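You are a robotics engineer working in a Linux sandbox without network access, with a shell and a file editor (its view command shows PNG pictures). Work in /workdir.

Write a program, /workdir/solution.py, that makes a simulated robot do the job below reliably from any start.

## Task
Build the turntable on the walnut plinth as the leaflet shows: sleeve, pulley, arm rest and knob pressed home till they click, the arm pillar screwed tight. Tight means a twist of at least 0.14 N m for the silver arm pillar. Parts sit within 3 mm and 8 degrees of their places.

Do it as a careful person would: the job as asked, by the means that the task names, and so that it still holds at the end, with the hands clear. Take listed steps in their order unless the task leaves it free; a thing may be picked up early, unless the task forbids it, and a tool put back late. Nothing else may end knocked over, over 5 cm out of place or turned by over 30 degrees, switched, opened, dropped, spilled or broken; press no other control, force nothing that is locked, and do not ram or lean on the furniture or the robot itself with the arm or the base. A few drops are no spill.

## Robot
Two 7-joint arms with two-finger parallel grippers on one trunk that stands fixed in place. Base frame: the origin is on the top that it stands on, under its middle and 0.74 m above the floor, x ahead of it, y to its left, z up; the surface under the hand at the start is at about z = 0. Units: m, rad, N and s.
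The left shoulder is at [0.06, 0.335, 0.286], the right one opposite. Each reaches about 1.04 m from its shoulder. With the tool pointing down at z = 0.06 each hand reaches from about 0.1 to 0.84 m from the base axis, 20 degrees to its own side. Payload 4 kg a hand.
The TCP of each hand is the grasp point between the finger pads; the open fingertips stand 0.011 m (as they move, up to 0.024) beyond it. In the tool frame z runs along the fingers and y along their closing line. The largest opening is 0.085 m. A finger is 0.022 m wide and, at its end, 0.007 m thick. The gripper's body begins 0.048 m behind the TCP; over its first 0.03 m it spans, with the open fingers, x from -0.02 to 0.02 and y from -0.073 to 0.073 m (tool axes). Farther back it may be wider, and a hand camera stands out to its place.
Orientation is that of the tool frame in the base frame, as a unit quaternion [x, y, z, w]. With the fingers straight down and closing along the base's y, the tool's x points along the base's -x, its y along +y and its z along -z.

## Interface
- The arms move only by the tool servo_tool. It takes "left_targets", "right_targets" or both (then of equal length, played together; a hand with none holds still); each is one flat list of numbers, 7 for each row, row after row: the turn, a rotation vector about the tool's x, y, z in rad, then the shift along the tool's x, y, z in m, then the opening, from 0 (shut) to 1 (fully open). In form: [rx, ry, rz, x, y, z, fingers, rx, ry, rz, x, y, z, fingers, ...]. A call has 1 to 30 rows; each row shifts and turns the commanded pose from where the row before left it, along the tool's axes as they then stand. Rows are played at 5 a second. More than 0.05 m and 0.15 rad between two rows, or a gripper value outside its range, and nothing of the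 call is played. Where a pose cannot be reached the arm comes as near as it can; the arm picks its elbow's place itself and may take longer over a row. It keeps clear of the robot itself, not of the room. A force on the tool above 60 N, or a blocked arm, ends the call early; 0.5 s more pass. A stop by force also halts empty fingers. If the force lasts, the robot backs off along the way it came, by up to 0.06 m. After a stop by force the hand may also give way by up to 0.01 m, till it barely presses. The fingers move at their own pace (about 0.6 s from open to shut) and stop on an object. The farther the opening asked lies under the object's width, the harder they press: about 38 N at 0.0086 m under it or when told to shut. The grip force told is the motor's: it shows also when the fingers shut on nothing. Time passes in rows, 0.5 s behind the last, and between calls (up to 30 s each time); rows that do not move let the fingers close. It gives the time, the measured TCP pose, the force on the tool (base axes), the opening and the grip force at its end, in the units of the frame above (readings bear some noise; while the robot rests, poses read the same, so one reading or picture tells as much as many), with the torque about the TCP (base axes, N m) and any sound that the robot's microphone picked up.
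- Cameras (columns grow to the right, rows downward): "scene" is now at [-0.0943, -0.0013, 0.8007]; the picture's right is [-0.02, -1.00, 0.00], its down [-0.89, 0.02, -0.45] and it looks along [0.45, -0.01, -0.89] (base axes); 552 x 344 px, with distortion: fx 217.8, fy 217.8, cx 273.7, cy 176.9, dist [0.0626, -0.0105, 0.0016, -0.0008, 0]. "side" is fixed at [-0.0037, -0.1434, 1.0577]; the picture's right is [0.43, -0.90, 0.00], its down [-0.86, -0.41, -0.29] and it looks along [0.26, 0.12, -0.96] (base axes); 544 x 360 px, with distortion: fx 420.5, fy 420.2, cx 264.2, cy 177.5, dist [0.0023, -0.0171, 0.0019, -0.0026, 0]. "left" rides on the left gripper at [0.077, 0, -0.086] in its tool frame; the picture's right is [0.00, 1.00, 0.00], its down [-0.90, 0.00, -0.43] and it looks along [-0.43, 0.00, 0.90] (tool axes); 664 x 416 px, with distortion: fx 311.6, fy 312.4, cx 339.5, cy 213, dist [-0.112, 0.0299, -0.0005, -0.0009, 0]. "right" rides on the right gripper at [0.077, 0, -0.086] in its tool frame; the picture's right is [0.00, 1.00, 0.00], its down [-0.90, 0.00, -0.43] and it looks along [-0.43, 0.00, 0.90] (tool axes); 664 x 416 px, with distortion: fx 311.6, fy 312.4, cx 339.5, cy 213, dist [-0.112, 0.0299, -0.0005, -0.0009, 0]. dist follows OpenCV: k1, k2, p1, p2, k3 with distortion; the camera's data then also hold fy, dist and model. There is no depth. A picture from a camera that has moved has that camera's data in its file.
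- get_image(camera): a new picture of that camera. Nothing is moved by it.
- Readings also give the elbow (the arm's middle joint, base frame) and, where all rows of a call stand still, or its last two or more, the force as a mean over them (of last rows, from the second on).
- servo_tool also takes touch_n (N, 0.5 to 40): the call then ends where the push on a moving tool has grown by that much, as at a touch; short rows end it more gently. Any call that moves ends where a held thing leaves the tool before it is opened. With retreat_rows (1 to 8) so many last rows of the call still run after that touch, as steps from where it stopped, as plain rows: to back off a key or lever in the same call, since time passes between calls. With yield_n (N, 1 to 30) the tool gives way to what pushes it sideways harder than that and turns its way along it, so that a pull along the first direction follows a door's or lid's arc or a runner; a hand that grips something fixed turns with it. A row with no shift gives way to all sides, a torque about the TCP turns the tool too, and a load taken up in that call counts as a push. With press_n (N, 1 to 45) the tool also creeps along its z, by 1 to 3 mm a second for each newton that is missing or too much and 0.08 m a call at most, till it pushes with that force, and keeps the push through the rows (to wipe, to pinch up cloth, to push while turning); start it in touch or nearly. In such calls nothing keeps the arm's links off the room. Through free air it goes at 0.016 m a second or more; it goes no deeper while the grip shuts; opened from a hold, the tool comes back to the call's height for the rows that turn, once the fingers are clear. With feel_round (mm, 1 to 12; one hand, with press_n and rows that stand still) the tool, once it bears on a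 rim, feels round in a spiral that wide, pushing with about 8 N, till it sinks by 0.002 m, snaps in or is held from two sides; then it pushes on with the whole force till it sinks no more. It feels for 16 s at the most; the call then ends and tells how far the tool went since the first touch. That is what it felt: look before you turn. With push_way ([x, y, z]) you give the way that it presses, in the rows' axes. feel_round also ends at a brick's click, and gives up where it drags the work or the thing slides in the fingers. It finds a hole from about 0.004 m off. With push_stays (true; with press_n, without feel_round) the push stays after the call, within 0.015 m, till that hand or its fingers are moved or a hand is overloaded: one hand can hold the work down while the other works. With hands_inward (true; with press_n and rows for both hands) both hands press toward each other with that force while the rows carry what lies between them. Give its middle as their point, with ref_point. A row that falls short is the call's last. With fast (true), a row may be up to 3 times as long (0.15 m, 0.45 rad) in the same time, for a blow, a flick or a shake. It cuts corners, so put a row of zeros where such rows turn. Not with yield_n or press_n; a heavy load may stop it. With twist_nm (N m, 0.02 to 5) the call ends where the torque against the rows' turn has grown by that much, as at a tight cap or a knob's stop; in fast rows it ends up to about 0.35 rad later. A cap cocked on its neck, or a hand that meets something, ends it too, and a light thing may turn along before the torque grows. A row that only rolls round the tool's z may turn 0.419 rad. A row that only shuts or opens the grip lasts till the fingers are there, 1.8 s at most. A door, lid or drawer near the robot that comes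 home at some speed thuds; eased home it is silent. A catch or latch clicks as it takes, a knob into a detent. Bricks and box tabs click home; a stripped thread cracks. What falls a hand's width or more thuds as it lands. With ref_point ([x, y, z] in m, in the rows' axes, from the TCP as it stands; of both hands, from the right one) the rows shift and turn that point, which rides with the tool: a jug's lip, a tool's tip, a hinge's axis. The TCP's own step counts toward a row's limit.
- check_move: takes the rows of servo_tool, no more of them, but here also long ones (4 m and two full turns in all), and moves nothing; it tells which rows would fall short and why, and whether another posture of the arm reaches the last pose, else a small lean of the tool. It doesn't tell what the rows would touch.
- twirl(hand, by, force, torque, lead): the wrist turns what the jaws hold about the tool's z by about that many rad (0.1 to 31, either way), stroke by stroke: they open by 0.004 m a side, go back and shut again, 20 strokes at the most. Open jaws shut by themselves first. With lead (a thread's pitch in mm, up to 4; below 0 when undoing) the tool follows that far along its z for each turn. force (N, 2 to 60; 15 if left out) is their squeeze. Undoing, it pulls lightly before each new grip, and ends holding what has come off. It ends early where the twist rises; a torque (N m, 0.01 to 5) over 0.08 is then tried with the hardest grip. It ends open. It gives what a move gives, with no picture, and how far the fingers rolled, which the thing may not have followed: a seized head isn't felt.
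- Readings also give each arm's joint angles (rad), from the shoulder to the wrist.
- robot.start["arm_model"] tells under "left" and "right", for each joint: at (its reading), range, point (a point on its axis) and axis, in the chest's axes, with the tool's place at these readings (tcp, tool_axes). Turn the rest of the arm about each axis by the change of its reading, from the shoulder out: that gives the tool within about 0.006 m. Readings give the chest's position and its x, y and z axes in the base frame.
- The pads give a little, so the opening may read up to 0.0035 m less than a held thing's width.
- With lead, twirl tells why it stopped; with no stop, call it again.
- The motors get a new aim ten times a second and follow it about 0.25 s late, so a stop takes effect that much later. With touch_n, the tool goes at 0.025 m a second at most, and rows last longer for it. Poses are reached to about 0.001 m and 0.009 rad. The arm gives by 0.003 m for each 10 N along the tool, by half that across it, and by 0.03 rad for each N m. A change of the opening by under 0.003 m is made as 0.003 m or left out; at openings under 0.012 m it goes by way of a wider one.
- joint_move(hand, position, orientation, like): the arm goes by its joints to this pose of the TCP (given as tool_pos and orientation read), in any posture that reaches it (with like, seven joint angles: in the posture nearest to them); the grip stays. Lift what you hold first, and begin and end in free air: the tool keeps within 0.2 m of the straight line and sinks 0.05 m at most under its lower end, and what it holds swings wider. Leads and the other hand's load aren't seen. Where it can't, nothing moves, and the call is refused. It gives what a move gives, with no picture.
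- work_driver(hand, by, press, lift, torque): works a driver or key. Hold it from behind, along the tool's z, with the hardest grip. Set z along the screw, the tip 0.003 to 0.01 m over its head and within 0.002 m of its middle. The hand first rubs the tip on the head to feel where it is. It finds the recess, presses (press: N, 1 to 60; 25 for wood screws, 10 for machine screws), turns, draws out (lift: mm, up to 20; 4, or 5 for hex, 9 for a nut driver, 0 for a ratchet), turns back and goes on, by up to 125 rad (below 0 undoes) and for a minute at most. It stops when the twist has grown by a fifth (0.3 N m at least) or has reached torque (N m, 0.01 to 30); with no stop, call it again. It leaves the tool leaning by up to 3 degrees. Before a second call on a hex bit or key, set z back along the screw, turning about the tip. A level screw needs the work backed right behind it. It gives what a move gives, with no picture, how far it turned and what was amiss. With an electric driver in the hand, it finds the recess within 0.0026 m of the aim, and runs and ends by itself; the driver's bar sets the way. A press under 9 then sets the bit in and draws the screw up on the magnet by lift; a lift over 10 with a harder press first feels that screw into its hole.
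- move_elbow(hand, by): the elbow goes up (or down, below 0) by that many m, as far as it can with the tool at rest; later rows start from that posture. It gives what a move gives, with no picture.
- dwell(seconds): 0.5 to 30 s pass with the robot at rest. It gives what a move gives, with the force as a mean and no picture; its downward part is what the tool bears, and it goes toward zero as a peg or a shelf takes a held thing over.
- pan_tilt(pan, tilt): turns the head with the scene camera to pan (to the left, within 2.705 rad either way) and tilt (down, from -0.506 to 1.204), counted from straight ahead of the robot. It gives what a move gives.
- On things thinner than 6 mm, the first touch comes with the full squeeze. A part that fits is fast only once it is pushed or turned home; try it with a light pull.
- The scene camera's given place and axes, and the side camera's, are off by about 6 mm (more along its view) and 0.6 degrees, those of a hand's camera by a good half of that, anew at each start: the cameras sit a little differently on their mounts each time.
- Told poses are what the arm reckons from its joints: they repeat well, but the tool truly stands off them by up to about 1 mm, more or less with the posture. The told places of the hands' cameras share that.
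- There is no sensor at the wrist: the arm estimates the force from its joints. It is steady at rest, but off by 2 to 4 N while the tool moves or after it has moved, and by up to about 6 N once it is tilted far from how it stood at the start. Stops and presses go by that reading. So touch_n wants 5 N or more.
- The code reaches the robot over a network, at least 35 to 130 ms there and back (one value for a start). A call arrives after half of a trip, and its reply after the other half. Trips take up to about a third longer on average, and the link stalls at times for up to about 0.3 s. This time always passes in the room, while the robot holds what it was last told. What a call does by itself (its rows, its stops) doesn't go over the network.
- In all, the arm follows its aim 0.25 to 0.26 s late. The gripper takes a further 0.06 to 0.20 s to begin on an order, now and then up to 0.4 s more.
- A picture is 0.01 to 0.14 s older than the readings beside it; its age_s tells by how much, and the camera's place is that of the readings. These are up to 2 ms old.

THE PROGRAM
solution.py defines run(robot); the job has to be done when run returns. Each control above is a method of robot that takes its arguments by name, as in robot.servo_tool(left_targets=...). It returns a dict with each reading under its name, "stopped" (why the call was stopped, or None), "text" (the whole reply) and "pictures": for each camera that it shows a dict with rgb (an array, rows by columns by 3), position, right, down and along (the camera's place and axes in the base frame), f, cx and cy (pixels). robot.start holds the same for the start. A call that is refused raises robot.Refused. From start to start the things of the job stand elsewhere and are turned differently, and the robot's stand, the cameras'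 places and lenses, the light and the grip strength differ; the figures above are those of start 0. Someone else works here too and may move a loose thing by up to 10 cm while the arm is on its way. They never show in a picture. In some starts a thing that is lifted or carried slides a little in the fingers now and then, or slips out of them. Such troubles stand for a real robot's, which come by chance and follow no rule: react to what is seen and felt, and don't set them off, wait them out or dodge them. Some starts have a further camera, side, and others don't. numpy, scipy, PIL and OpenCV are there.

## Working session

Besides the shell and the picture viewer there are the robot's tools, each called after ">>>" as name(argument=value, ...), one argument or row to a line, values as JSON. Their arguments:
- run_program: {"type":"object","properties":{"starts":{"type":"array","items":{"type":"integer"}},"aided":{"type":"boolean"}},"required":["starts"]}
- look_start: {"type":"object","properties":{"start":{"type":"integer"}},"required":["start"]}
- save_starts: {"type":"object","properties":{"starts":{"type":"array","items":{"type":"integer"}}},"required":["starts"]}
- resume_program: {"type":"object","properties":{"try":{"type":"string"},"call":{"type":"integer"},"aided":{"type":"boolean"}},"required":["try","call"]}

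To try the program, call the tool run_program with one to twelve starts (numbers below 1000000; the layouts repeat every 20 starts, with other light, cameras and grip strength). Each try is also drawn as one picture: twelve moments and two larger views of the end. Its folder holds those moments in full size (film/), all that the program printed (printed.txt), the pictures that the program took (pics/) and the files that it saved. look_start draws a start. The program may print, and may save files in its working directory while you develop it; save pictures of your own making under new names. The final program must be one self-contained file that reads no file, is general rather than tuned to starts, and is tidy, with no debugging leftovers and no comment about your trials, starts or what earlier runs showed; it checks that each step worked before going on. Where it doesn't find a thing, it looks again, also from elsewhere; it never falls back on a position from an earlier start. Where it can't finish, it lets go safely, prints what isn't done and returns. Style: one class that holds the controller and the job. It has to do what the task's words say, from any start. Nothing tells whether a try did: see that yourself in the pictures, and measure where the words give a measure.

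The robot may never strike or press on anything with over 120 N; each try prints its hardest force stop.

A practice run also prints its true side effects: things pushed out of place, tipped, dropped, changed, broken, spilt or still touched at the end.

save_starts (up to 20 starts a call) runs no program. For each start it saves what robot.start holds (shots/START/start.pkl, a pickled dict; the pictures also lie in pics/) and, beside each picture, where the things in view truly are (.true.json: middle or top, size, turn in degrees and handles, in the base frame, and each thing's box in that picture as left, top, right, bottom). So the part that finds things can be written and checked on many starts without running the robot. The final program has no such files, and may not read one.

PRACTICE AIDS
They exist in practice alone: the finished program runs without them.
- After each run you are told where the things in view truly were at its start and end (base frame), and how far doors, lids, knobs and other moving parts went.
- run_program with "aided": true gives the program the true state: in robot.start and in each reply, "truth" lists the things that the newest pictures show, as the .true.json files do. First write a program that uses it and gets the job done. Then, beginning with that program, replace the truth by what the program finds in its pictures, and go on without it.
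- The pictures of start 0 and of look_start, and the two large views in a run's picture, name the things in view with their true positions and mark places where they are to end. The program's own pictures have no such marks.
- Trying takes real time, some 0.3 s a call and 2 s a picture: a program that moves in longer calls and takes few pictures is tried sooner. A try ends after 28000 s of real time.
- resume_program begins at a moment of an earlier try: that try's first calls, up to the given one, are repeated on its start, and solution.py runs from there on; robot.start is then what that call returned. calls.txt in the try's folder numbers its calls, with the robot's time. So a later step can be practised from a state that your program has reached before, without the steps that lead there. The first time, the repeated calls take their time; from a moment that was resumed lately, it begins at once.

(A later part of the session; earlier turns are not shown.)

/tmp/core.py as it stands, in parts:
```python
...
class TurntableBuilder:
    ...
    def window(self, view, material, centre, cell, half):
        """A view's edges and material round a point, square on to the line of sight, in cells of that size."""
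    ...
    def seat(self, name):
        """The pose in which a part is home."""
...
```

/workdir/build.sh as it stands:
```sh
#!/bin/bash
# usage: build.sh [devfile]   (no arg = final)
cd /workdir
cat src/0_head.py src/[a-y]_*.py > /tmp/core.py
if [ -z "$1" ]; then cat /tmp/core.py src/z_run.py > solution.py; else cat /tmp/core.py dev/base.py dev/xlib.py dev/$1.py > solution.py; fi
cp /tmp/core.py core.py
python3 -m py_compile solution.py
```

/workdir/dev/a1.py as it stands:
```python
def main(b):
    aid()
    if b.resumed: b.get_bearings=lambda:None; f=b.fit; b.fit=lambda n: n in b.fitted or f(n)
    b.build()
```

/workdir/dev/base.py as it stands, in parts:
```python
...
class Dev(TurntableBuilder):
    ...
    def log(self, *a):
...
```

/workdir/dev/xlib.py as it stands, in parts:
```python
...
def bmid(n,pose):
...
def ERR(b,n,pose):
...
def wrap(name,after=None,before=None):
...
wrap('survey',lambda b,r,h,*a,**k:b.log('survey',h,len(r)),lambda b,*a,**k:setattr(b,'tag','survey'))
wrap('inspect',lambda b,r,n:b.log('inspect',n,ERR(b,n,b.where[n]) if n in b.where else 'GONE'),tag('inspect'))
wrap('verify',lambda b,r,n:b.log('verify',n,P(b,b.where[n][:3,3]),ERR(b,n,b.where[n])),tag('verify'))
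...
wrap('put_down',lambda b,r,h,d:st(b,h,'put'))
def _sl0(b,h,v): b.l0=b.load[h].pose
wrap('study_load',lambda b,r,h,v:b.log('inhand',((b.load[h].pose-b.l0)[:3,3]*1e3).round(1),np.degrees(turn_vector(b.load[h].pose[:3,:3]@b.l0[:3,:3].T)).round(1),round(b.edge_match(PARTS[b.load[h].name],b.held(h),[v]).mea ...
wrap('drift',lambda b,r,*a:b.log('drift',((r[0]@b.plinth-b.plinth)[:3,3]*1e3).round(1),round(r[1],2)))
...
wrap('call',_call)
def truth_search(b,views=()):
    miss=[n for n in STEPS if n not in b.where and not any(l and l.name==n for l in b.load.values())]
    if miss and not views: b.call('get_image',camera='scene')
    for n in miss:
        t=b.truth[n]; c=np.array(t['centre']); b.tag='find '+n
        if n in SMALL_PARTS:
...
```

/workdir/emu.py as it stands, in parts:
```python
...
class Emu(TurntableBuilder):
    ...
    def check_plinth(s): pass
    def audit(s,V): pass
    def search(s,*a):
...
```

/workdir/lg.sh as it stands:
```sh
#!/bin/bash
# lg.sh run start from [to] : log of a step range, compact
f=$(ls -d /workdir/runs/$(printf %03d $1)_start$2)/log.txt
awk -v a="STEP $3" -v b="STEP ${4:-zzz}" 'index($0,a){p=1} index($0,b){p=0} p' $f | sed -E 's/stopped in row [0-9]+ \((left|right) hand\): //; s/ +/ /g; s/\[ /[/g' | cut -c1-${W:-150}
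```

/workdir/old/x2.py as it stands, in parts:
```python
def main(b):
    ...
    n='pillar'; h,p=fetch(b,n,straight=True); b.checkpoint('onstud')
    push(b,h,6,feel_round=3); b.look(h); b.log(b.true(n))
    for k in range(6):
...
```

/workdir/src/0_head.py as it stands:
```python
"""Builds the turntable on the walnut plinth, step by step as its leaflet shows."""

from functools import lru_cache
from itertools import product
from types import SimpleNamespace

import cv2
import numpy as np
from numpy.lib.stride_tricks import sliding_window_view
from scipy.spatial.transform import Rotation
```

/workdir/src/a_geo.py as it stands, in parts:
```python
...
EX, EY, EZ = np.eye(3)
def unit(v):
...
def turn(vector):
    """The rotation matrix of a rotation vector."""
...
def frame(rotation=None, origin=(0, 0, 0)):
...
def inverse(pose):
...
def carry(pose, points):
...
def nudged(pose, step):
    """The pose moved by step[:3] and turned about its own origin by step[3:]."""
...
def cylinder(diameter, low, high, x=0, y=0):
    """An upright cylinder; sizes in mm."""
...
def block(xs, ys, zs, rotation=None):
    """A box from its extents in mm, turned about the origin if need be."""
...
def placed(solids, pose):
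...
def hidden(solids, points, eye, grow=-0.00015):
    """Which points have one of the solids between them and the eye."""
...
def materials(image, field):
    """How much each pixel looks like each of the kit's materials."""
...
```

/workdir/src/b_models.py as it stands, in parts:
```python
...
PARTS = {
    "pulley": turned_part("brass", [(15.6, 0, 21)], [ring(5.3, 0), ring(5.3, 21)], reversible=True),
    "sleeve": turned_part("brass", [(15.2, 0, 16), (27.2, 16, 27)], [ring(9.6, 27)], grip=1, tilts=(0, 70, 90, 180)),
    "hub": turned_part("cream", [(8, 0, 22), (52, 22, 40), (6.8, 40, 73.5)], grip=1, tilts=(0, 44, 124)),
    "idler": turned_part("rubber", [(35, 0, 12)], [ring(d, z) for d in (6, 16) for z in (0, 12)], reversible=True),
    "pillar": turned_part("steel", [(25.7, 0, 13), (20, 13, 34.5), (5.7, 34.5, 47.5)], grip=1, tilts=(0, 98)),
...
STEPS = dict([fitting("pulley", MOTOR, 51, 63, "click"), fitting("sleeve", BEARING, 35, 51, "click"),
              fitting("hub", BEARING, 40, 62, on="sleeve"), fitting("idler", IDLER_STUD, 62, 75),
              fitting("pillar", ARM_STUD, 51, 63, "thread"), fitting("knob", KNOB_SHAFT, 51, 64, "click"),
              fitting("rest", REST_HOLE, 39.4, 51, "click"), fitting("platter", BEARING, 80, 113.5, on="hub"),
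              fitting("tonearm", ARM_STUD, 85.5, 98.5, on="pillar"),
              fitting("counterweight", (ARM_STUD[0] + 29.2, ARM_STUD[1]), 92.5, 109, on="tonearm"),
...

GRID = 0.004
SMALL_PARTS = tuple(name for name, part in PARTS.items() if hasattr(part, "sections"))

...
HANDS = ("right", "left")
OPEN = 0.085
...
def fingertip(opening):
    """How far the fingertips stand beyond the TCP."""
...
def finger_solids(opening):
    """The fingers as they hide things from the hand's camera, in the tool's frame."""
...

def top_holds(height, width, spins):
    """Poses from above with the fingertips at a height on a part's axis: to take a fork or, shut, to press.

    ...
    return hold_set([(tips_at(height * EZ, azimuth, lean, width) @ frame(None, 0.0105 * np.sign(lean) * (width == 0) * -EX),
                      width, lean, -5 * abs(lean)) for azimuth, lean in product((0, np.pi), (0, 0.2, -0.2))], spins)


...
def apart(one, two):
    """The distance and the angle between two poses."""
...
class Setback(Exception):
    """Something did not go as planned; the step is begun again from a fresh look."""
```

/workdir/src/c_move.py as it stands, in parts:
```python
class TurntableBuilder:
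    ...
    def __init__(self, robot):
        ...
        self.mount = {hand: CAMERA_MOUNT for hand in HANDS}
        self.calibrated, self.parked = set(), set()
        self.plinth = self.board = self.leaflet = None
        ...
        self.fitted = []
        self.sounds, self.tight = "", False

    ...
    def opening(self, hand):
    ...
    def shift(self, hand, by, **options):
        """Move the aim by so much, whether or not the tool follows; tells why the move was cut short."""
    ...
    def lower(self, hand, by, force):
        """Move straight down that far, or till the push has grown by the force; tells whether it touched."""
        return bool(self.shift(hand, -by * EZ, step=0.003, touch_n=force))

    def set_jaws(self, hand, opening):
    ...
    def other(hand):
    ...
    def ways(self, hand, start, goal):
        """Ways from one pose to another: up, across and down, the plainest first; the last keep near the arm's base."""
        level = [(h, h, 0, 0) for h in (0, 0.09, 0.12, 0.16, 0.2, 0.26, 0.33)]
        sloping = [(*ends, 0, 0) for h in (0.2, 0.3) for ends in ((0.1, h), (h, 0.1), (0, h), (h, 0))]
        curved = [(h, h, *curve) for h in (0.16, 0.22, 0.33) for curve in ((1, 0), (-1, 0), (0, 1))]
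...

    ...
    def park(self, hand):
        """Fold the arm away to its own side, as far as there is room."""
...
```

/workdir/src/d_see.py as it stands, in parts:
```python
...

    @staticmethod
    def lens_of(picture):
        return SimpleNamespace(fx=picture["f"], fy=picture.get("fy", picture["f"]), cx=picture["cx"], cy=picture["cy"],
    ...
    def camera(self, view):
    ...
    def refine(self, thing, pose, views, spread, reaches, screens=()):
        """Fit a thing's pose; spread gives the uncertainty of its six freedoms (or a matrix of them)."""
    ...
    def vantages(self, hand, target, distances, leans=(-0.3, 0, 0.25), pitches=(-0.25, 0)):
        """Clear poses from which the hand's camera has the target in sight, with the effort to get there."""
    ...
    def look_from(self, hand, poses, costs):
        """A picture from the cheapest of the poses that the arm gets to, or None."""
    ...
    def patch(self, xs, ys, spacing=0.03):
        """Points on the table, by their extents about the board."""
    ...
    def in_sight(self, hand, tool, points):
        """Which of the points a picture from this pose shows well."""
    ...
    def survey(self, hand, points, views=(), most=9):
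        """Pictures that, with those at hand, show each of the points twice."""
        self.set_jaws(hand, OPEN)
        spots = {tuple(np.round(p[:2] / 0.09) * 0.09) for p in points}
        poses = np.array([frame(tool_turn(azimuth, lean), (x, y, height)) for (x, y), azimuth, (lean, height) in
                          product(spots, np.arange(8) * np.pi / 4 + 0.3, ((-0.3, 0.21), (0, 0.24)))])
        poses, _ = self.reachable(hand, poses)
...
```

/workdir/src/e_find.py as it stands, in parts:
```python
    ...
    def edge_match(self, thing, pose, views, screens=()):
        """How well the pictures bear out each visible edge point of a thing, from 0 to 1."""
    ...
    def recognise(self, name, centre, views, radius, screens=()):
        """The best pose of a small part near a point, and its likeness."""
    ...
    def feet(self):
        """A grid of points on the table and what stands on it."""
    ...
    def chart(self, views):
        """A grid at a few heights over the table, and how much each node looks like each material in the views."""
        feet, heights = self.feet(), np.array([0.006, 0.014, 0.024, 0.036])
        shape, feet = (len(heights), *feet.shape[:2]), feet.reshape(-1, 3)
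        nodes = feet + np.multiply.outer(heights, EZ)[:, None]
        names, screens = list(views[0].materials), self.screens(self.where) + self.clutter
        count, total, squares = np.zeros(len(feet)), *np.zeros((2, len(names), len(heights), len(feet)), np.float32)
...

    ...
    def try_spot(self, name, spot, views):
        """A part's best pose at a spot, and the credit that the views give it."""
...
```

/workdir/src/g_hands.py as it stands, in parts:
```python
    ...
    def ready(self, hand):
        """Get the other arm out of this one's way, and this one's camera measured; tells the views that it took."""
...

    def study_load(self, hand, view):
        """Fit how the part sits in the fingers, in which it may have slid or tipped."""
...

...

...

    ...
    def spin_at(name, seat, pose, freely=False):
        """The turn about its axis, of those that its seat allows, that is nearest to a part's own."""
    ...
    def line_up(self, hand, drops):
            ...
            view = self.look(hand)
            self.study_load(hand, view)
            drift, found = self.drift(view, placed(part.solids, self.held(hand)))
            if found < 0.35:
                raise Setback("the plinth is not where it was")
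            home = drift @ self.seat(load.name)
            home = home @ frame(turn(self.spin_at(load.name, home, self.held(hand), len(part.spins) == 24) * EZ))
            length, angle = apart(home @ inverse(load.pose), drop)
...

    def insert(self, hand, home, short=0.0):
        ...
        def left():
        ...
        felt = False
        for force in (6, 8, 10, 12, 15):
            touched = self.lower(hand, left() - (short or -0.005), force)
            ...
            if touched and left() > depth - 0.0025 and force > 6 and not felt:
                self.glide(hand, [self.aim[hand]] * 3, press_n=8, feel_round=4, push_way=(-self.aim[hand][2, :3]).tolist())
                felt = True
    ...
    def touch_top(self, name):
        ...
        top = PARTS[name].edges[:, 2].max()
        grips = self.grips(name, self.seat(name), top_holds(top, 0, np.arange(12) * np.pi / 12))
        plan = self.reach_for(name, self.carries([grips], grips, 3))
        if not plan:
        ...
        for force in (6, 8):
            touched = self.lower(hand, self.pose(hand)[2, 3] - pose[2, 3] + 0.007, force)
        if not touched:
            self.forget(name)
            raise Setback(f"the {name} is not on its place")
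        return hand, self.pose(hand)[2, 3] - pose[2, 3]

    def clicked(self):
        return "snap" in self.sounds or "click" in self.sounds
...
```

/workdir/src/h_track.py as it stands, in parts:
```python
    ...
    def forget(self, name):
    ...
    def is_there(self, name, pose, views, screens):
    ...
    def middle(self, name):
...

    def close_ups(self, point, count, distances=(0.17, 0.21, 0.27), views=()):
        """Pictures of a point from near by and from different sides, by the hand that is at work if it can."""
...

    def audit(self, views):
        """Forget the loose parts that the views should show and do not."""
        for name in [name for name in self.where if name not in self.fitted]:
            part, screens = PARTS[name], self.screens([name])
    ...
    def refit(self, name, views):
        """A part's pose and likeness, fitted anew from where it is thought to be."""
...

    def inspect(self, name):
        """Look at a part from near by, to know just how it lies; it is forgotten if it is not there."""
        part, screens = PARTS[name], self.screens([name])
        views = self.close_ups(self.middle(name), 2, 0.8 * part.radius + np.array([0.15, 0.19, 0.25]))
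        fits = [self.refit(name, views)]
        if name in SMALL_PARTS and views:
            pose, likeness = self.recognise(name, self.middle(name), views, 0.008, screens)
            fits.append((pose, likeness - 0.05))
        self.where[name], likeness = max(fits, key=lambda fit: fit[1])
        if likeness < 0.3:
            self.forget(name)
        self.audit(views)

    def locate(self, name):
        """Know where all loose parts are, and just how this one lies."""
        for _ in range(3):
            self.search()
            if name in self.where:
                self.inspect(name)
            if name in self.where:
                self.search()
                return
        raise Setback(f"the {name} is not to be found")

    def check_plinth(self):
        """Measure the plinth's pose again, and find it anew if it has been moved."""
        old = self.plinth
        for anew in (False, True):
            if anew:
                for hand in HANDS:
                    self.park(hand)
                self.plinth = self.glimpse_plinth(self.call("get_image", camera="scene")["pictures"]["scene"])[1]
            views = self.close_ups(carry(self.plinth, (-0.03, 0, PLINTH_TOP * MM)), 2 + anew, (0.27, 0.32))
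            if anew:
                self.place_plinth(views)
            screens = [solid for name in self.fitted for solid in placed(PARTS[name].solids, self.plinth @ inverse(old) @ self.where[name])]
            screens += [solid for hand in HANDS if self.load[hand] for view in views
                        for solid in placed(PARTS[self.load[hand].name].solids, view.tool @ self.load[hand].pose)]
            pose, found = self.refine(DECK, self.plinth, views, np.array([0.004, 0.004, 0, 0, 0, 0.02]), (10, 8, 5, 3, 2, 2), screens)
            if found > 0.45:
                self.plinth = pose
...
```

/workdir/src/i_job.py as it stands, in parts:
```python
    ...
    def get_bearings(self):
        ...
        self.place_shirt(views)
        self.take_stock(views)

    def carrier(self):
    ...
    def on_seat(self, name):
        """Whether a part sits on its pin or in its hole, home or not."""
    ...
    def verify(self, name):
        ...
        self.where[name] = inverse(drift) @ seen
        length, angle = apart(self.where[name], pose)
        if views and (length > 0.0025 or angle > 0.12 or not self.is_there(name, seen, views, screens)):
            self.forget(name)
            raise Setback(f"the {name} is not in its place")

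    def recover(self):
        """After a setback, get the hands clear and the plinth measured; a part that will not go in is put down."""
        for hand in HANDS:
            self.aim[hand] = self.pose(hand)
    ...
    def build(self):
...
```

```bash
cd /workdir
for s in 0 1 2 11; do echo "-- $s"; grep -E "inhand|STEP|REPORT" runs/020_start$s/log.txt | sed -E 's/ +/ /g; s/\[ /[/g; s/^\[[0-9]+ [0-9]+s /[/' | awk '/STEP/{n=$4; next} {print n, $0}' | cut -c1-125 | head -26; done
```

```text
-- 0
pulley [v32] inhand [-0.4 0.2 -0.1] [-0.1 -0. 0. ] 0.49 err[0.1 0.5 0. ] tilt0/1
sleeve [v37] inhand [-0.7 0. -0.2] [0. -1.3 0. ] 0.33 err[0.3 -0.3 -0.6] tilt2/1
hub [v43] inhand [0.1 -0.2 0.6] [-0.2 0. 0. ] 0.58 err[-0.1 0.1 1.4] tilt1/1
idler [v48] inhand [0. 0.2 -0.1] [-0.1 -0.2 0. ] 0.47 err[-0.1 -0.3 -0.4] tilt0/1
pillar [v53] inhand [-0.5 0.1 -0. ] [-0. -0.6 -0. ] 0.52 err[-0. 0.1 0.1] tilt1/1
knob [v58] inhand [-0.2 -0.1 -0.1] [-0. -0.3 0. ] 0.68 err[0.1 0. 0.1] tilt0/2
rest [v67] inhand [0.3 -0.1 0.1] [1.9 -0.2 -0.7] 0.28 err[-0.2 -0.7 0.9] tilt1/1
platter [v72] REPORT platter: no hand can bring the platter to its place
platter [v76] REPORT platter: no hand can bring the platter to its place
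platter [v80] REPORT platter: no hand can bring the platter to its place
platter [v84] REPORT platter: no hand can bring the platter to its place
platter [v88] REPORT platter: no hand can bring the platter to its place
platter [v92] REPORT platter: no hand can bring the platter to its place
platter [v96] REPORT platter: no hand can bring the platter to its place
platter [v100] REPORT platter: no hand can bring the platter to its place
platter [v100] REPORT Not done: platter, tonearm, counterweight, adapter, weight (no hand can bring the platter to its place)
-- 1
pulley [v29] inhand [-0.7 -0. -0. ] [0. -0.1 0. ] 0.33 err[-0.3 -1.3 0.5] tilt1/0
sleeve [v34] REPORT sleeve: the left hand finds no way with the sleeve
sleeve [v37] inhand [-0.6 0.5 0.1] [0.3 -1.1 -0.1] 0.3 err[-0.5 -0.2 0. ] tilt1/2
hub [v43] inhand [0.1 -0.3 -0. ] [0.2 -0.4 0. ] 0.81 err[-0.9 -0.3 -0.6] tilt1/0
idler [v48] inhand [-1.3 -0. 0.4] [0. 2.3 -0. ] 0.57 err[0.4 0.8 0.2] tilt2/0
pillar [v53] inhand [-0.1 0.7 0.1] [-0. -0.3 -0. ] 0.35 err[0.1 1.5 -0.3] tilt1/0
knob [v58] inhand [0. 0.8 0. ] [-0.2 0.6 0.1] 0.55 err[-0.8 1.1 1.5] tilt1/179
knob [v58] REPORT knob: the knob does not go in
knob [v61] inhand [-0.9 -0.2 1. ] [0. 1. 0.] 0.52 err[-1.2 -0.9 -0.1] tilt1/179
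knob [v61] REPORT knob: the knob does not go in
knob [v67] inhand [-0.7 0.7 0.1] [0.1 -1.4 0. ] 0.49 err[-0.5 -0.7 1.8] tilt1/178
knob [v67] REPORT knob: the knob does not go in
knob [v70] inhand [-1.6 -0. 1.7] [-0. -1.5 0. ] 0.46 err[0.1 -2. -1. ] tilt1/179
knob [v70] REPORT knob: the knob does not go in
knob [v76] inhand [-6.5 0.2 9.8] [0.1 -24. 0. ] 0.5 err[-0.8 2.8 -9.3] tilt24/178
knob [v77] inhand [-0.8 0.1 -1.6] [-0. -4.8 0. ] 0.71 err[-1.5 0.5 -9. ] tilt5/154
knob [v78] inhand [0. 0. -0.1] [-0. -0.3 -0. ] 0.74 err[-1.2 -0.2 -8. ] tilt1/149
knob [v80] REPORT knob: the knob is not on its place
knob [v88] inhand [0.9 0.1 -1.3] [0.2 4. -0.1] 0.51 err[0.1 0.8 0.9] tilt4/4
knob [v89] inhand [-0. -0. 0.] [0.2 -0.1 -0.1] 0.54 err[0.2 1.1 0.6] tilt1/4
rest [v94] inhand [-0.2 0.2 0. ] [-0.2 0.3 0.1] 0.33 err[-0.2 0.3 -0.2] tilt0/0
rest [v96] REPORT rest: the rest is not on its place
rest [v104] inhand [9.3 -0.2 10.5] [0.6 16.1 -0.3] 0.35 err[-3.8 -3.7 -1.2] tilt17/0
rest [v105] inhand [0.4 0.1 0. ] [0.4 0.3 -0.4] 0.34 err[-3.6 -3.8 -2.4] tilt0/16
rest [v105] REPORT rest: the rest does not go in
rest [v108] inhand [-11. -0.2 -8.4] [0.6 -18.8 -0.7] 0.33 err[-1.1 -0.7 -5.1] tilt19/22
-- 2
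pulley [v29] inhand [2.7 -0.1 8.7] [0. 21. 0.] 0.61 err[-2.8 -4.1 -2.5] tilt21/179
pulley [v30] inhand [0.9 0.1 0.4] [-0.1 1.7 -0.1] 0.6 err[-1.4 -4.3 -3.9] tilt2/159
pulley [v32] REPORT pulley: the pulley does not click
pulley [v42] inhand [-0.6 0.3 -0. ] [0. -0.1 -0. ] 0.53 err[-0.1 1. 0.5] tilt0/180
sleeve [v51] inhand [1.5 -0.3 0.1] [-0. 2.6 0. ] 0.38 err[0.2 0.3 -0. ] tilt3/6
hub [v57] inhand [-0.6 0.1 -0.3] [0.1 -0.5 0. ] 0.7 err[0.1 -0.3 -0.8] tilt0/1
idler [v62] inhand [0. 0.5 0.1] [0. 0.7 0. ] 0.58 err[1.3 -0. 0.5] tilt1/0
pillar [v67] inhand [-0.1 0.2 0.1] [-0.1 -0.3 -0. ] 0.45 err[0.1 0.1 -0.6] tilt0/0
knob [v72] inhand [-0.2 0.6 -0.1] [-0. 1.4 -0. ] 0.56 err[-0.2 -0.2 -0.3] tilt1/0
rest [v80] inhand [-0.8 -0.7 -0.1] [1.6 0. 1. ] 0.52 err[-0.9 -2.7 1.2] tilt1/14
rest [v80] REPORT rest: the rest does not go in
rest [v83] inhand [-0.2 1. -3.1] [-1.4 2.1 -0.9] 0.46 err[0.9 -3.3 0.6] tilt2/23
rest [v84] REPORT rest: the rest is no longer where it was
rest [v91] REPORT rest: the rest is no longer where it was
rest [v99] inhand [0. 0.7 0.1] [-0.5 0.1 0.2] 0.38 err[0.7 0.4 0.8] tilt1/1
platter [v105] inhand [0. 0.4 -0.7] [-0. 0.2 0.1] 0.6 err[-0.3 -0.6 5.1] tilt1/0
tonearm [v110] inhand [-0.2 -0.6 -0.3] [0.1 -0. -1.1] 0.47 err[0.3 -1.3 -0.4] tilt0/0
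counterweight [v115] inhand [0.1 0.4 -0.1] [0. 0.5 -0. ] 0.64 err[0.2 -0.6 0. ] tilt1/0
adapter [v119] REPORT adapter: the left hand finds no way with the adapter
adapter [v122] inhand [-0.2 0.6 -0.2] [-0.2 0.6 0. ] 0.59 err[-0.3 -0.4 -0.5] tilt1/0
weight [v127] inhand [0.5 0.5 -0.2] [0.2 0.7 -0. ] 0.42 err[-0.2 -0.8 1. ] tilt1/1
weight [v128] REPORT The turntable is built.
-- 11
pulley [v24] REPORT pulley: no hand can bring the pulley to its place
pulley [v33] inhand [3.3 0.4 0.8] [-0. 9.7 -0. ] 0.75 err[0.9 -1.6 2.6] tilt10/178
pulley [v34] inhand [1.7 0.1 2.9] [-0.1 8.1 -0. ] 0.47 err[1.6 -3.3 0.6] tilt8/170
pulley [v35] inhand [-3.5 0. 0.1] [0. -8. 0.] 0.42 err[-0.2 -1.7 -1.5] tilt8/162
pulley [v35] REPORT pulley: the pulley keeps shifting in the fingers
pulley [v38] inhand [3.8 -0.1 -0.6] [-0. 7.9 -0. ] 0.46 err[2.1 -2.4 0.6] tilt8/170
pulley [v39] inhand [-0.2 0. 0. ] [0. -0.3 0. ] 0.4 err[2.1 -2.7 0.7] tilt0/162
sleeve [v48] inhand [-1.1 0.2 -0.1] [-0.1 -1.2 0. ] 0.39 err[0.4 -0.6 0.1] tilt1/0
hub [v53] inhand [-0.5 -0.5 -0.2] [0.4 -0.6 0. ] 0.7 err[-0.1 0.1 -0.2] tilt1/1
idler [v57] REPORT idler: the right hand finds no way with the idler
idler [v60] inhand [0.2 0.5 -0.1] [0. 1.9 0. ] 0.47 err[1.4 0.4 0.4] tilt1/1
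pillar [v65] inhand [-0.8 0.2 0. ] [-0.2 -0.3 -0. ] 0.48 err[-0.3 -1.2 -0.1] tilt1/0
knob [v70] inhand [-0.1 0.8 0.1] [-0.2 0.1 0. ] 0.54 err[-0.1 -0.4 0.5] tilt0/3
rest [v75] REPORT rest: the right hand finds no way with the rest
rest [v80] REPORT rest: the right hand finds no way with the rest
rest [v85] REPORT rest: the right hand finds no way with the rest
rest [v90] REPORT rest: the right hand finds no way with the rest
rest [v95] REPORT rest: the right hand finds no way with the rest
rest [v100] REPORT rest: the right hand finds no way with the rest
rest [v105] REPORT rest: the right hand finds no way with the rest
rest [v110] REPORT rest: the right hand finds no way with the rest
rest [v110] REPORT Not done: rest, platter, tonearm, counterweight, adapter, weight (the right hand finds no way with the res
```

```bash
cd /workdir; W=135 ./lg.sh 20 1 knob rest | sed -n 4,24p; echo; W=135 ./lg.sh 20 1 rest | sed -n 3,22p; grep -h -m1 "the commanded" -r runs/01*/printed.txt runs/01*/calls.txt runs/020*/calls.txt | head -2 | cut -c1-400
```

```text
[291 585s v57] there knob True 0.8 
[294 588s v57] gripped l [-180.7 -185.4 11.5] F [0.8, -1.4, 1.8] w 0.0238 
[298 594s v58] inhand [0. 0.8 0. ] [-0.2 0.6 0.1] 0.55 err[-0.8 1.1 1.5] tilt1/179
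[298 594s v58] drift [-0.7 0.7 0.1] 0.6
[302 598s v58] lower22.0/6 l [-79.6 120.7 66.3] F [0.0, -0.8, 0.7] w 0.0238 touch
[303 600s v58] lower20.2/8 l [-79.8 120.5 66.3] F [0.2, -1.4, -0.5] w 0.0238 touch
[304 617s v58] servo_tool l [-79.1 121. 65.7] F [-1.9, -1.3, 7.9] w 0.0231 the left tool went since the first touch: [0.0011, 0.0003, -
[305 618s v58] lower19.7/10 l [-79.1 120.9 65.7] F [-0.3, -2.1, -0.2] w 0.0231 touch
[306 619s v58] lower19.6/12 l [-78.5 120.7 65.7] F [-1.4, -3.7, -1.6] w 0.0231 touch
[307 620s v58] lower19.7/15 l [-78.3 121.1 65.7] F [-1.2, -2.7, 0.1] w 0.0231 touch
[307 620s v58] REPORT knob: the knob does not go in
[314 629s v60] plinth [-0.55 -0.24 0. ] plinth [0.09 0.57 42. ] z[9. 75.] tilt0 yaw-90.0
[317 631s v61] inhand [-0.9 -0.2 1. ] [0. 1. 0.] 0.52 err[-1.2 -0.9 -0.1] tilt1/179
[317 631s v61] drift [0.5 0. -0. ] 0.76
[321 635s v61] lower22.6/6 l [-79.6 119.5 65.5] F [-0.7, -3.6, 3.6] w 0.0231 touch
[322 636s v61] lower19.5/8 l [-79.5 119.6 65.5] F [-1.2, -2.6, 1.9] w 0.0231 touch
[323 653s v61] servo_tool l [-79.6 119.9 65.4] F [-0.6, -0.5, 9.4] w 0.0231 the left tool went since the first touch: [-0.0001, 0.0004,
[324 654s v61] lower19.4/10 l [-78.3 120. 65.3] F [0.2, -3.3, 1.5] w 0.0231 touch
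[325 656s v61] lower19.3/12 l [-77.8 120. 65.3] F [1.4, -1.8, 3.2] w 0.0231 touch
[326 657s v61] lower19.3/15 l [-77.9 120.1 65.3] F [-0.4, -2.3, 4.2] w 0.0231 touch
[326 657s v61] REPORT knob: the knob does not go in

[513 920s v92] plan rest 3 r6.1/45>-52 [6.1 -0. 18.4] 32
[514 920s v93] there rest True 0.68 
[519 926s v93] gripped r [-132.7 -410. 14.2] F [-0.1, 3.9, 2.5] w 0.0155 
[523 933s v94] inhand [-0.2 0.2 0. ] [-0.2 0.3 0.1] 0.33 err[-0.2 0.3 -0.2] tilt0/0
[523 933s v94] drift [-0.6 0.2 -0.5] 0.84
[527 937s v94] lower12.5/6 r [-30. -111.9 41.8] F [1.3, -2.4, -1.3] w 0.0155 
[533 953s v94] plan rest 6 l1.5/0>-0 [0. -0. 46.6] 34
[534 953s v95] there rest True 0.89 
[537 957s v95] gripped l [-29.9 -111.5 41.8] F [-1.0, -1.6, -1.3] w 0.0182 
[545 969s v95] pressed 20 maxF 18.5 
[549 977s v95] plan rest 6 l1.1/0>-0 [0. 0. 54.4] 0
[550 977s v96] drift [0.6 0.6 -0.5] 0.73
[554 982s v96] lower19.3/6 l [-29.2 -111.9 122.3] F [0.6, -1.4, 2.1] w 0.0 touch
[555 983s v96] lower4.7/8 l [-29. -112.7 122. ] F [-0.3, -0.4, 8.4] w 0.0 
[555 983s v96] REPORT rest: the rest is not on its place
[562 991s v98] plinth [-0.31 0.34 0. ] plinth [0.26 -0.48 42. ] z[9. 75.] tilt0 yaw-90.0
[569 997s v100] found rest 0.53 err[0.7 -0.2 1.2] tilt90/89
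[575 1004s v102] inspect rest err[0.5 -0.5 0.3] tilt89/89
[578 1015s v102] plan rest 3 l6.5/37>-52 [2.8 -0. 24.8] 32
[579 1015s v103] there rest True 0.5 
<run_path>.Setback: the left hand did not get there (stopped in row 3 (left hand): the held thing left the tool; the commanded pose is now the measured one)
```

```bash
cd /workdir; export OMP_NUM_THREADS=1 OPENBLAS_NUM_THREADS=1; python3 - <<'E'
def sub(f,*pairs):
    s=open(f).read()
    for a,b in zip(pairs[::2],pairs[1::2]):
        assert s.count(a)==1,(f,a[:50],s.count(a)); s=s.replace(a,b)
    open(f,'w').write(s)
def between(f,a,b,new):
    s=open(f).read(); i=s.index(a); j=s.index(b,i+1) if b else len(s); open(f,'w').write(s[:i]+new+s[j:])
open('ed.py','w').write('''def sub(f,*pairs):
    f='/workdir/src/'+f+'.py' if '/' not in f else f; s=open(f).read()
    for a,b in zip(pairs[::2],pairs[1::2]):
        assert s.count(a)==1,(f,a[:50],s.count(a)); s=s.replace(a,b)
    open(f,'w').write(s)
def between(f,a,b,new):
    f='/workdir/src/'+f+'.py' if '/' not in f else f; s=open(f).read(); i=s.index(a); j=s.index(b,i+1) if b else len(s); open(f,'w').write(s[:i]+new+s[j:])
''')
sub('src/0_head.py',"import product","import combinations, product")
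sub('src/b_models.py',"GRID = 0.004\n",'''# The order of the search: the plainest parts come first, as they hide the others or look like them.
STAGES = (("adapter", "knob", "hub", "idler", "platter"), ("weight", "tonearm"), ("sleeve", "counterweight", "pulley"),
          ("rest", "pillar"))
GRID = 0.004
''')
sub('src/c_move.py','''        return bool(self.shift(hand, -by * EZ, step=0.003, touch_n=force))
''','''        if self.shift(hand, -by * EZ, step=0.003, touch_n=force):
            return True
        borne = self.pose(hand)[2, 3] - self.aim[hand][2, 3]
        if borne > 0.0015:
            self.shift(hand, borne * EZ)
        return borne > 0.0015
''',
"        level = [(h, h, 0, 0) for h in (0, 0.09, 0.12, 0.16, 0.2, 0.26, 0.33)]\n",
"        level = [(h, h, 0, 0) for h in (0, 0.09, 0.125, 0.16, 0.2, 0.26, 0.33) if h > 0.1 or apart(start, goal)[0] < 0.1]\n",
'''self.sounds, self.tight = "", False''','''self.sounds, self.tight, self.surveys = "", False, 0''')
sub('src/d_see.py','''        self.set_jaws(hand, OPEN)
        spots =''','''        self.set_jaws(hand, OPEN)
        self.surveys += 1
        spots =''',"np.arange(8) * np.pi / 4 + 0.3,","np.arange(8) * np.pi / 4 + 0.3 * self.surveys,")
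between('src/h_track.py','    def close_ups(','    def audit(','''    def close_ups(self, point, count, distances=(0.17, 0.21, 0.27), views=(), axis=0 * EZ):
        """Pictures of a point from near by and from different sides, by the hand that is at work if it can.

        views: those at hand; axis: a line to look along, as far as that can be done."""
        hands = sorted(HANDS, key=lambda h: (self.load[h] is None, h in self.parked))
        taken, screens = [], self.screens(self.where)
        for hand in hands:
            if self.load[self.other(hand)] or len(taken) == count:
                break
            self.ready(hand)
            if not self.load[hand]:
                self.jaws[hand] = OPEN
            poses, _ = self.vantages(hand, point, distances, (-0.45, -0.2, 0, 0.25))
            eyes = (poses @ self.mount[hand])[:, :3, 3]
            around = point + 0.012 * np.array([EX, -EX, EY, -EY]) + 0.008 * EZ
            cost = (0.5 * np.array([hidden(screens, around, eye).sum() for eye in eyes]) + 8 * np.linalg.norm(eyes - point, axis=1)
                    - 4 * np.minimum(np.abs(unit(eyes - point) @ axis), 0.7))
            while len(taken) < count and len(poses):
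                alike = sum(np.exp(8 * (unit(eyes - point) @ unit(self.camera(v)[:3, 3] - point) - 1)) for v in [*views, *taken])
                view = self.look_from(hand, poses, cost + 0.2 * self.effort(hand, poses) + 2 * alike)
                if not view:
                    break
                taken.append(view)
        return taken

''')
between('src/h_track.py','    def inspect(','    def check_plinth(','''    def inspect(self, name):
        """Look at a part from near by, to know just how it lies; tells the credit, and forgets the part if that is low."""
        part, views, credit = PARTS[name], [], 0.35
        for _ in range(2):
            views += self.close_ups(self.middle(name), 2, 0.8 * part.radius + np.array([0.15, 0.19, 0.25]), views,
                                    self.where[name][:3, 2] * (name == "knob"))
            if len(views) < 2:
                break
            fits = [self.refit(name, views)]
            if name in SMALL_PARTS:
                pose, credit = self.recognise(name, self.middle(name), views, 0.008, self.screens([name]))
                fits.append((pose, credit - 0.05))
            pose, credit = max(fits, key=lambda fit: fit[1])
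            if credit < 0.1:
                break
            self.where[name] = pose
            if credit > 0.6:
                break
        if credit < 0.3:
            self.forget(name)
        self.audit(views, name)
        return credit

    def missing(self):
        held = [load.name for load in self.load.values() if load]
        return [name for name in STEPS if name not in self.where and name not in held]

    @staticmethod
    def clash(one, two):
        return np.linalg.norm(one.middle - two.middle) < 0.013

    def finds(self, name, chart, views, count):
        """The poses that the views suggest for a part, the likeliest first."""
        finds = []
        for spot in self.spots(name, *chart, count):
            pose, credit = self.try_spot(name, spot, views)
            finds.append(SimpleNamespace(name=name, pose=pose, credit=credit, middle=carry(pose, PARTS[name].middle)))
            if credit > 1:
                break
        finds.sort(key=lambda find: -find.credit)
        return [find for k, find in enumerate(finds) if not any(self.clash(find, better) for better in finds[:k])]

    def examine(self, finds):
        """Look at the doubtful finds of a part from near by, and keep the one that holds up."""
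        best, most = None, 0.35
        for find in finds:
            self.where[find.name] = find.pose
            credit = self.inspect(find.name)
            pose = self.where.pop(find.name, None)
            if credit > most:
                best, most = {find.name: pose}, credit
            if credit > 0.55:
                break
        self.where.update(best or {})

    def take_stock(self, views, count):
        """Find the missing parts in the views, trying so many spots for each."""
        chart, last_seen = self.chart(views), dict(self.last_seen)
        for stage in STAGES:
            options = [self.finds(name, chart, views, count) for name in stage if name in self.missing()]
            options = {finds[0].name: finds for finds in options if finds}
            choice = max(product(*(finds[:3] for finds in options.values())),
                         key=lambda c: sum(find.credit for find in c) - sum(self.clash(*pair) for pair in combinations(c, 2)))
            for find in sorted(choice, key=lambda find: -find.credit):
                taken = [SimpleNamespace(middle=self.middle(name)) for name in self.where if name not in self.fitted]
                finds = [f for f in sorted(options[find.name], key=lambda f: f is not find)
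                         if f.credit > 0 and not any(self.clash(f, other) for other in taken)]
                if finds and finds[0].credit > max([0.55] + [f.credit + 0.15 for f in finds[1:]]):
                    self.where[find.name] = finds[0].pose
                else:
                    self.examine(finds[:1 + count // 3])
        self.last_seen.update(last_seen)

    def scan(self, points, views=()):
        """Pictures of these points on the table, by one hand and then by the other for what is left."""
        views = list(views)
        for hand in sorted(HANDS, key=lambda h: h in self.parked):
            near = points[points[:, 1] * np.sign(self.arms[hand].shoulder[1]) > -0.22]
            if len(near) and np.sum(sum(self.in_sight(v.hand, v.tool, near) for v in views) + np.zeros(len(near)) < 2) > 0.1 * len(near):
                views += self.ready(hand)
                views += self.survey(hand, near, views)
        return views

    def search(self, needed=()):
        """Find the missing parts round where they were last, and the needed ones anywhere on the table."""
        for name in self.missing():
            if name in self.last_seen and name in self.missing() and (name in needed or name not in self.given_up):
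                x, y, _ = carry(inverse(self.board), carry(self.last_seen[name], PARTS[name].middle))
                reach = PARTS[name].radius + 0.11
                views = self.scan(self.patch((x - reach, x + reach), (y - reach, y + reach)))
                self.audit(views)
                self.take_stock(views, 6)
        if set(needed) & set(self.missing()):
            views = self.scan(self.patch((-0.39, 0.36), (-0.66, 0.66)))
            self.audit(views)
            self.take_stock(views, 15)
        self.given_up = set(self.missing())

    def locate(self, name):
        """Know where all loose parts are, and just how this one lies."""
        for _ in range(3):
            self.search([name])
            if name in self.where:
                self.inspect(name)
                self.search()
            if name in self.where:
                return
        raise Setback(f"the {name} is not to be found")

''')
sub('src/h_track.py','''    def audit(self, views):
        """Forget the loose parts that the views should show and do not."""
        for name in [name for name in self.where if name not in self.fitted]:''','''    def audit(self, views, but=None):
        """Forget the loose parts that the views should show and do not."""
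        for name in [name for name in self.where if name not in self.fitted + [but]]:''')
sub('src/c_move.py',"self.calibrated, self.parked = set(), set()","self.calibrated, self.parked, self.given_up = set(), set(), set()")
sub('src/e_find.py','''        feet, heights = self.feet(), np.array([0.006, 0.014, 0.024, 0.036])
''','''        feet, heights = self.feet(), np.array([0.006, 0.014, 0.024, 0.036] + [0.046] * ("platter" in self.fitted))
''',"names, screens = list(views[0].materials), self.screens(self.where) + self.clutter","names, screens = list(materials(np.ones((8, 8, 3), np.float32), np.zeros((8, 8, 2)))), self.screens(self.where) + self.clutter")
sub('src/e_find.py',"list(materials(np.ones((8, 8, 3), np.float32), np.zeros((8, 8, 2))))",'sorted({part.material for part in PARTS.values()} | {"glint"})')
sub('src/i_job.py',"        self.take_stock(views)\n","""        for count in (6, 15):
            self.take_stock(views, count)
        self.search(STEPS)
""")
between('src/i_job.py','        length, angle = apart(self.where[name], pose)','    def recover(','''        length, angle = apart(self.where[name], pose)
        if views and (length > 0.0025 or angle > 0.12 or not self.is_there(name, seen, views, screens)):
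            self.inspect(name)
            if not self.on_seat(name) or abs(self.middle(name)[2] - carry(seat, part.middle)[2]) > 0.003:
                raise Setback(f"the {name} is not in its place")
            self.where[name] = seat @ frame(turn(self.spin_at(name, seat, self.where[name], name != "rest") * EZ))

''')
between('src/g_hands.py','    def study_load(','    @staticmethod\n    def spin_at','''    def side_view(self, hand):
        """A picture of the held part by the other hand's camera, from beside the fingers, or None."""
        helper, part, pose = self.other(hand), PARTS[self.load[hand].name], self.held(hand)
        poses, effort = self.vantages(helper, carry(pose, part.middle), (0.2, 0.25), (0.25, 0.45, 0.65), (-0.15, 0.1))
        eyes, points = (poses @ self.mount[helper])[:, :3, 3], carry(pose, part.edges[::3, :3])
        screens = placed(finger_solids(self.opening(hand)) + [cylinder(84, -300, -70)], self.pose(hand)) + self.screens()
        covered = np.array([hidden(screens, points, eye).mean() for eye in eyes])
        across = np.abs(unit(eyes - points.mean(0)) @ self.pose(hand)[:3, 1])
        return self.look_from(helper, poses, 0.1 * effort + 2 * covered - across) if helper in self.calibrated else None

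    def study_load(self, hand, view, drift):
        """Fit how the part sits in the fingers; if it seems to have slid or tipped, look from the side as well."""
        load = self.load[hand]
        part, pose = PARTS[load.name], view.tool @ load.pose
        x, y, z = view.tool[:3, :3].T
        pivot, spin = carry(view.tool, (0, 0, fingertip(load.width) - 0.006)), 0.01 * z + 0.05 * part.keyed * pose[:3, 2]

        def freedoms(shifts, turns):
            return np.block([[shifts, np.cross(turns.T, pose[:3, 3] - pivot).T], [np.zeros((3, 3)), turns]])

        firm = freedoms(np.c_[0.001 * x, 0.0005 * y, 0.0004 * z], np.c_[0.008 * x, 0.02 * y, spin])
        loose = freedoms(np.c_[0.0015 * x, 0.0005 * y, 0.004 * unit(z - EZ)], np.c_[0.008 * x, 0.1 * y, spin])
        fingers = placed(finger_solids(view.opening), view.tool)

        def fit(views):
            fits = [self.refine(part, pose, views, firm, (4, 3, 2, 2), fingers)[0]]
            fits += [self.refine(part, nudged(pose, loose @ (0, 0, slide, 0, tip, 0)), views, loose, (5, 3, 2, 2), fingers)[0]
                     for slide, tip in product((0, 1, 2), (0, -1.5, 1.5))]
            matches = [self.edge_match(part, f, views, fingers).mean() * (0.88 if k else 1) for k, f in enumerate(fits)]
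            return fits[0], fits[int(np.argmax(matches))], max(matches)

        plain, best, match = fit([view])
        if best is not plain or match < 0.27 or load.tries > 1 or apart(plain, pose)[0] > 0.0015:
            side, best = self.side_view(hand), plain
            if side:
                side.tool = drift @ inverse(self.drift(side, fingers + placed(part.solids, pose))[0]) @ side.tool
                _, best, match = fit([view, side])
                self.park(self.other(hand))
        load.pose = inverse(view.tool) @ best
        if match < 0.2:
            raise Setback(f"the {load.name} does not sit in the fingers as it should")

''')
sub('src/g_hands.py','''            self.study_load(hand, view)
            drift, found = self.drift(view, placed(part.solids, self.held(hand)))
            if found < 0.35:
                raise Setback("the plinth is not where it was")
''','''            drift, found = self.drift(view, placed(part.solids, self.held(hand)))
            if found < 0.35:
                raise Setback("the plinth is not where it was")
            self.study_load(hand, view, drift)
''',"for force in (6, 8, 10, 12, 15):","for force in (6, 8, 8, 10, 12):","feel_round=4","feel_round=3",
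'''        grips = self.grips(name, self.seat(name), top_holds(top, 0, np.arange(12) * np.pi / 12))
''','''        # The fingertips have to lie across both prongs of the arm rest's fork, or they wedge between them.
        ways = top_holds(top, 0, np.pi / 2 + np.array([0, 0.2, -0.2]), [0]) if name == "rest" else top_holds(top, 0, np.arange(12) * np.pi / 12)
        grips = self.grips(name, self.where[name] if name == "rest" else self.seat(name), ways)
''','''            touched = self.lower(hand, self.pose(hand)[2, 3] - pose[2, 3] + 0.007, force)
        if not touched:
            self.forget(name)
            raise Setback(f"the {name} is not on its place")
        return hand, self.pose(hand)[2, 3] - pose[2, 3]
''','''            self.lower(hand, self.pose(hand)[2, 3] - pose[2, 3] + 0.007, force)
        proud = self.pose(hand)[2, 3] - pose[2, 3]
        if proud < -0.004:
            self.forget(name)
            raise Setback(f"the {name} is not on its place")
        return hand, proud
''')
sub('src/b_models.py',"def top_holds(height, width, spins):","def top_holds(height, width, spins, leans=(0, 0.2, -0.2)):","product((0, np.pi), (0, 0.2, -0.2))], spins)","product((0, np.pi), leans)], spins)")
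sub('dev/xlib.py',"def _sl0(b,h,v):","def _sl0(b,h,v,d):","wrap('study_load',lambda b,r,h,v:","wrap('side_view',lambda b,r,h:b.log('side view',bool(r)))\nwrap('study_load',lambda b,r,h,v,d:",
"b.log('inspect',n,ERR(","b.log('inspect',n,round(r,2),ERR(")
s=open('dev/xlib.py').read(); s=s[:s.index('def truth_search')]+'''def _fs(b,r,n,c,V,k): b.log('finds',n,len(V),*[f"{f.credit:.2f}/{np.linalg.norm(bmid(n,f.pose)-b.truth[n]['centre'])*1e3 if n in b.truth else -1:.0f}" for f in r[:3]])
wrap('finds',_fs)
wrap('take_stock',lambda b,r,V,k:b.log('stock missing',b.missing()))
wrap('search',None,lambda b,*a:b.missing() and b.log('search',b.missing()))
'''; open('dev/xlib.py','w').write(s)
open('dev/a1.py','w').write('''def main(b):
    if b.resumed: b.get_bearings=lambda:None; f=b.fit; b.fit=lambda n: n in b.fitted or f(n)
    b.build()
''')
E
grep -n "def square_rest" -A24 src/g_hands.py | tail -8; ./build.sh a1; python3 -c "import solution"
```

```text
249-        self.set_jaws(hand, 0)
250-        self.press(hand, 20)
251-        self.let_go(hand)
252-        self.where["rest"] = seat
253-
254-    def screw(self, hand):
255-        """Run the held pillar down its stud and tighten it."""
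256-        self.where["pillar"], self.load[hand] = self.seat("pillar"), None
```

```bash
cd /workdir; export OMP_NUM_THREADS=1 OPENBLAS_NUM_THREADS=1; python3 - <<'E'
from ed import *
sub('h_track',"        chart, last_seen = self.chart(views), dict(self.last_seen)\n","        chart = self.chart(views)\n","        self.last_seen.update(last_seen)\n","")
between('h_track','    def examine(','    def take_stock(','''    def examine(self, name, finds):
        """Look at the doubtful finds of a part from near by, and keep the one that holds up."""
        best, most, last = None, 0.35, self.last_seen.get(name)
        for find in finds:
            self.where[name] = find.pose
            credit = self.inspect(name)
            pose = self.where.pop(name, None)
            if credit > most:
                best, most = pose, credit
            if credit > 0.55:
                break
        self.last_seen[name] = last
        if best is not None:
            self.where[name] = best

''')
sub('h_track',"self.examine(finds[:1","self.examine(find.name, finds[:1","if name in self.last_seen and name in self.missing()","if self.last_seen.get(name) is not None and name in self.missing()")
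sub('./emu.py',"def audit(s,V): pass","def audit(s,*a): pass")
E
./build.sh a1; python3 emu.py 0 2 4 6 8 10 12 14 16 18 > /tmp/a 2>&1 & python3 emu.py 1 3 5 7 9 11 13 15 17 19 > /tmp/b 2>&1; wait; cat /tmp/a /tmp/b | cut -c1-200
```

```text
0 T361 looks68 bad0 cpu18 rest l10.4 put90 r5.9 r1.1
2 T346 looks68 bad0 cpu20 sleeve l7.4 put0 r3.2
4 T338 looks68 bad0 cpu19 rest r8.9 put90 r5.7 r1.1
6 T305 looks65 bad0 cpu18 
8 T367 looks68 bad0 cpu22 pulley l8.4 put90 r5.7
10 T381 looks74 bad0 cpu26 pulley r9.2 put90 r5.3; sleeve l7.1 put0 l2.8; knob l6.9 put90 r4.8
12 T344 looks68 bad0 cpu20 rest l8.9 put90 l5.4 l1.1
14 T375 looks71 bad0 cpu21 pillar r5.1 put0 r2.3; rest r9.0 put90 r5.0 r1.5
16 T373 looks74 bad7 cpu30 sleeve l15.5 put90 l7.6 put0 r3.4; rest r9.1 put90 l5.5 r2.5
18 T336 looks68 bad0 cpu21 rest r10.0 put90 l5.0 l1.1
1 T367 looks65 bad0 cpu18 
3 T296 looks65 bad0 cpu18 
5 T332 looks65 bad0 cpu18 
7 T314 looks65 bad0 cpu17 
9 T371 looks71 bad0 cpu22 pulley r8.2 put90 r5.3; pillar l4.9 put0 l2.3
11 T401 looks71 bad0 cpu22 pulley r10.2 put90 l5.8; rest r8.3 put90 l5.2 l1.1
13 T333 looks65 bad0 cpu19 
15 T361 looks74 bad0 cpu24 pulley r11.6 put90 r5.3; hub r7.7 put44 r2.9; pillar r5.0 put0 r2.3
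17 T356 looks65 bad0 cpu19 
19 T407 looks74 bad0 cpu25 pulley l12.0 put90 l5.8; hub l8.0 put124 r5.9; rest l9.1 put90 r5.4 r1.1
```

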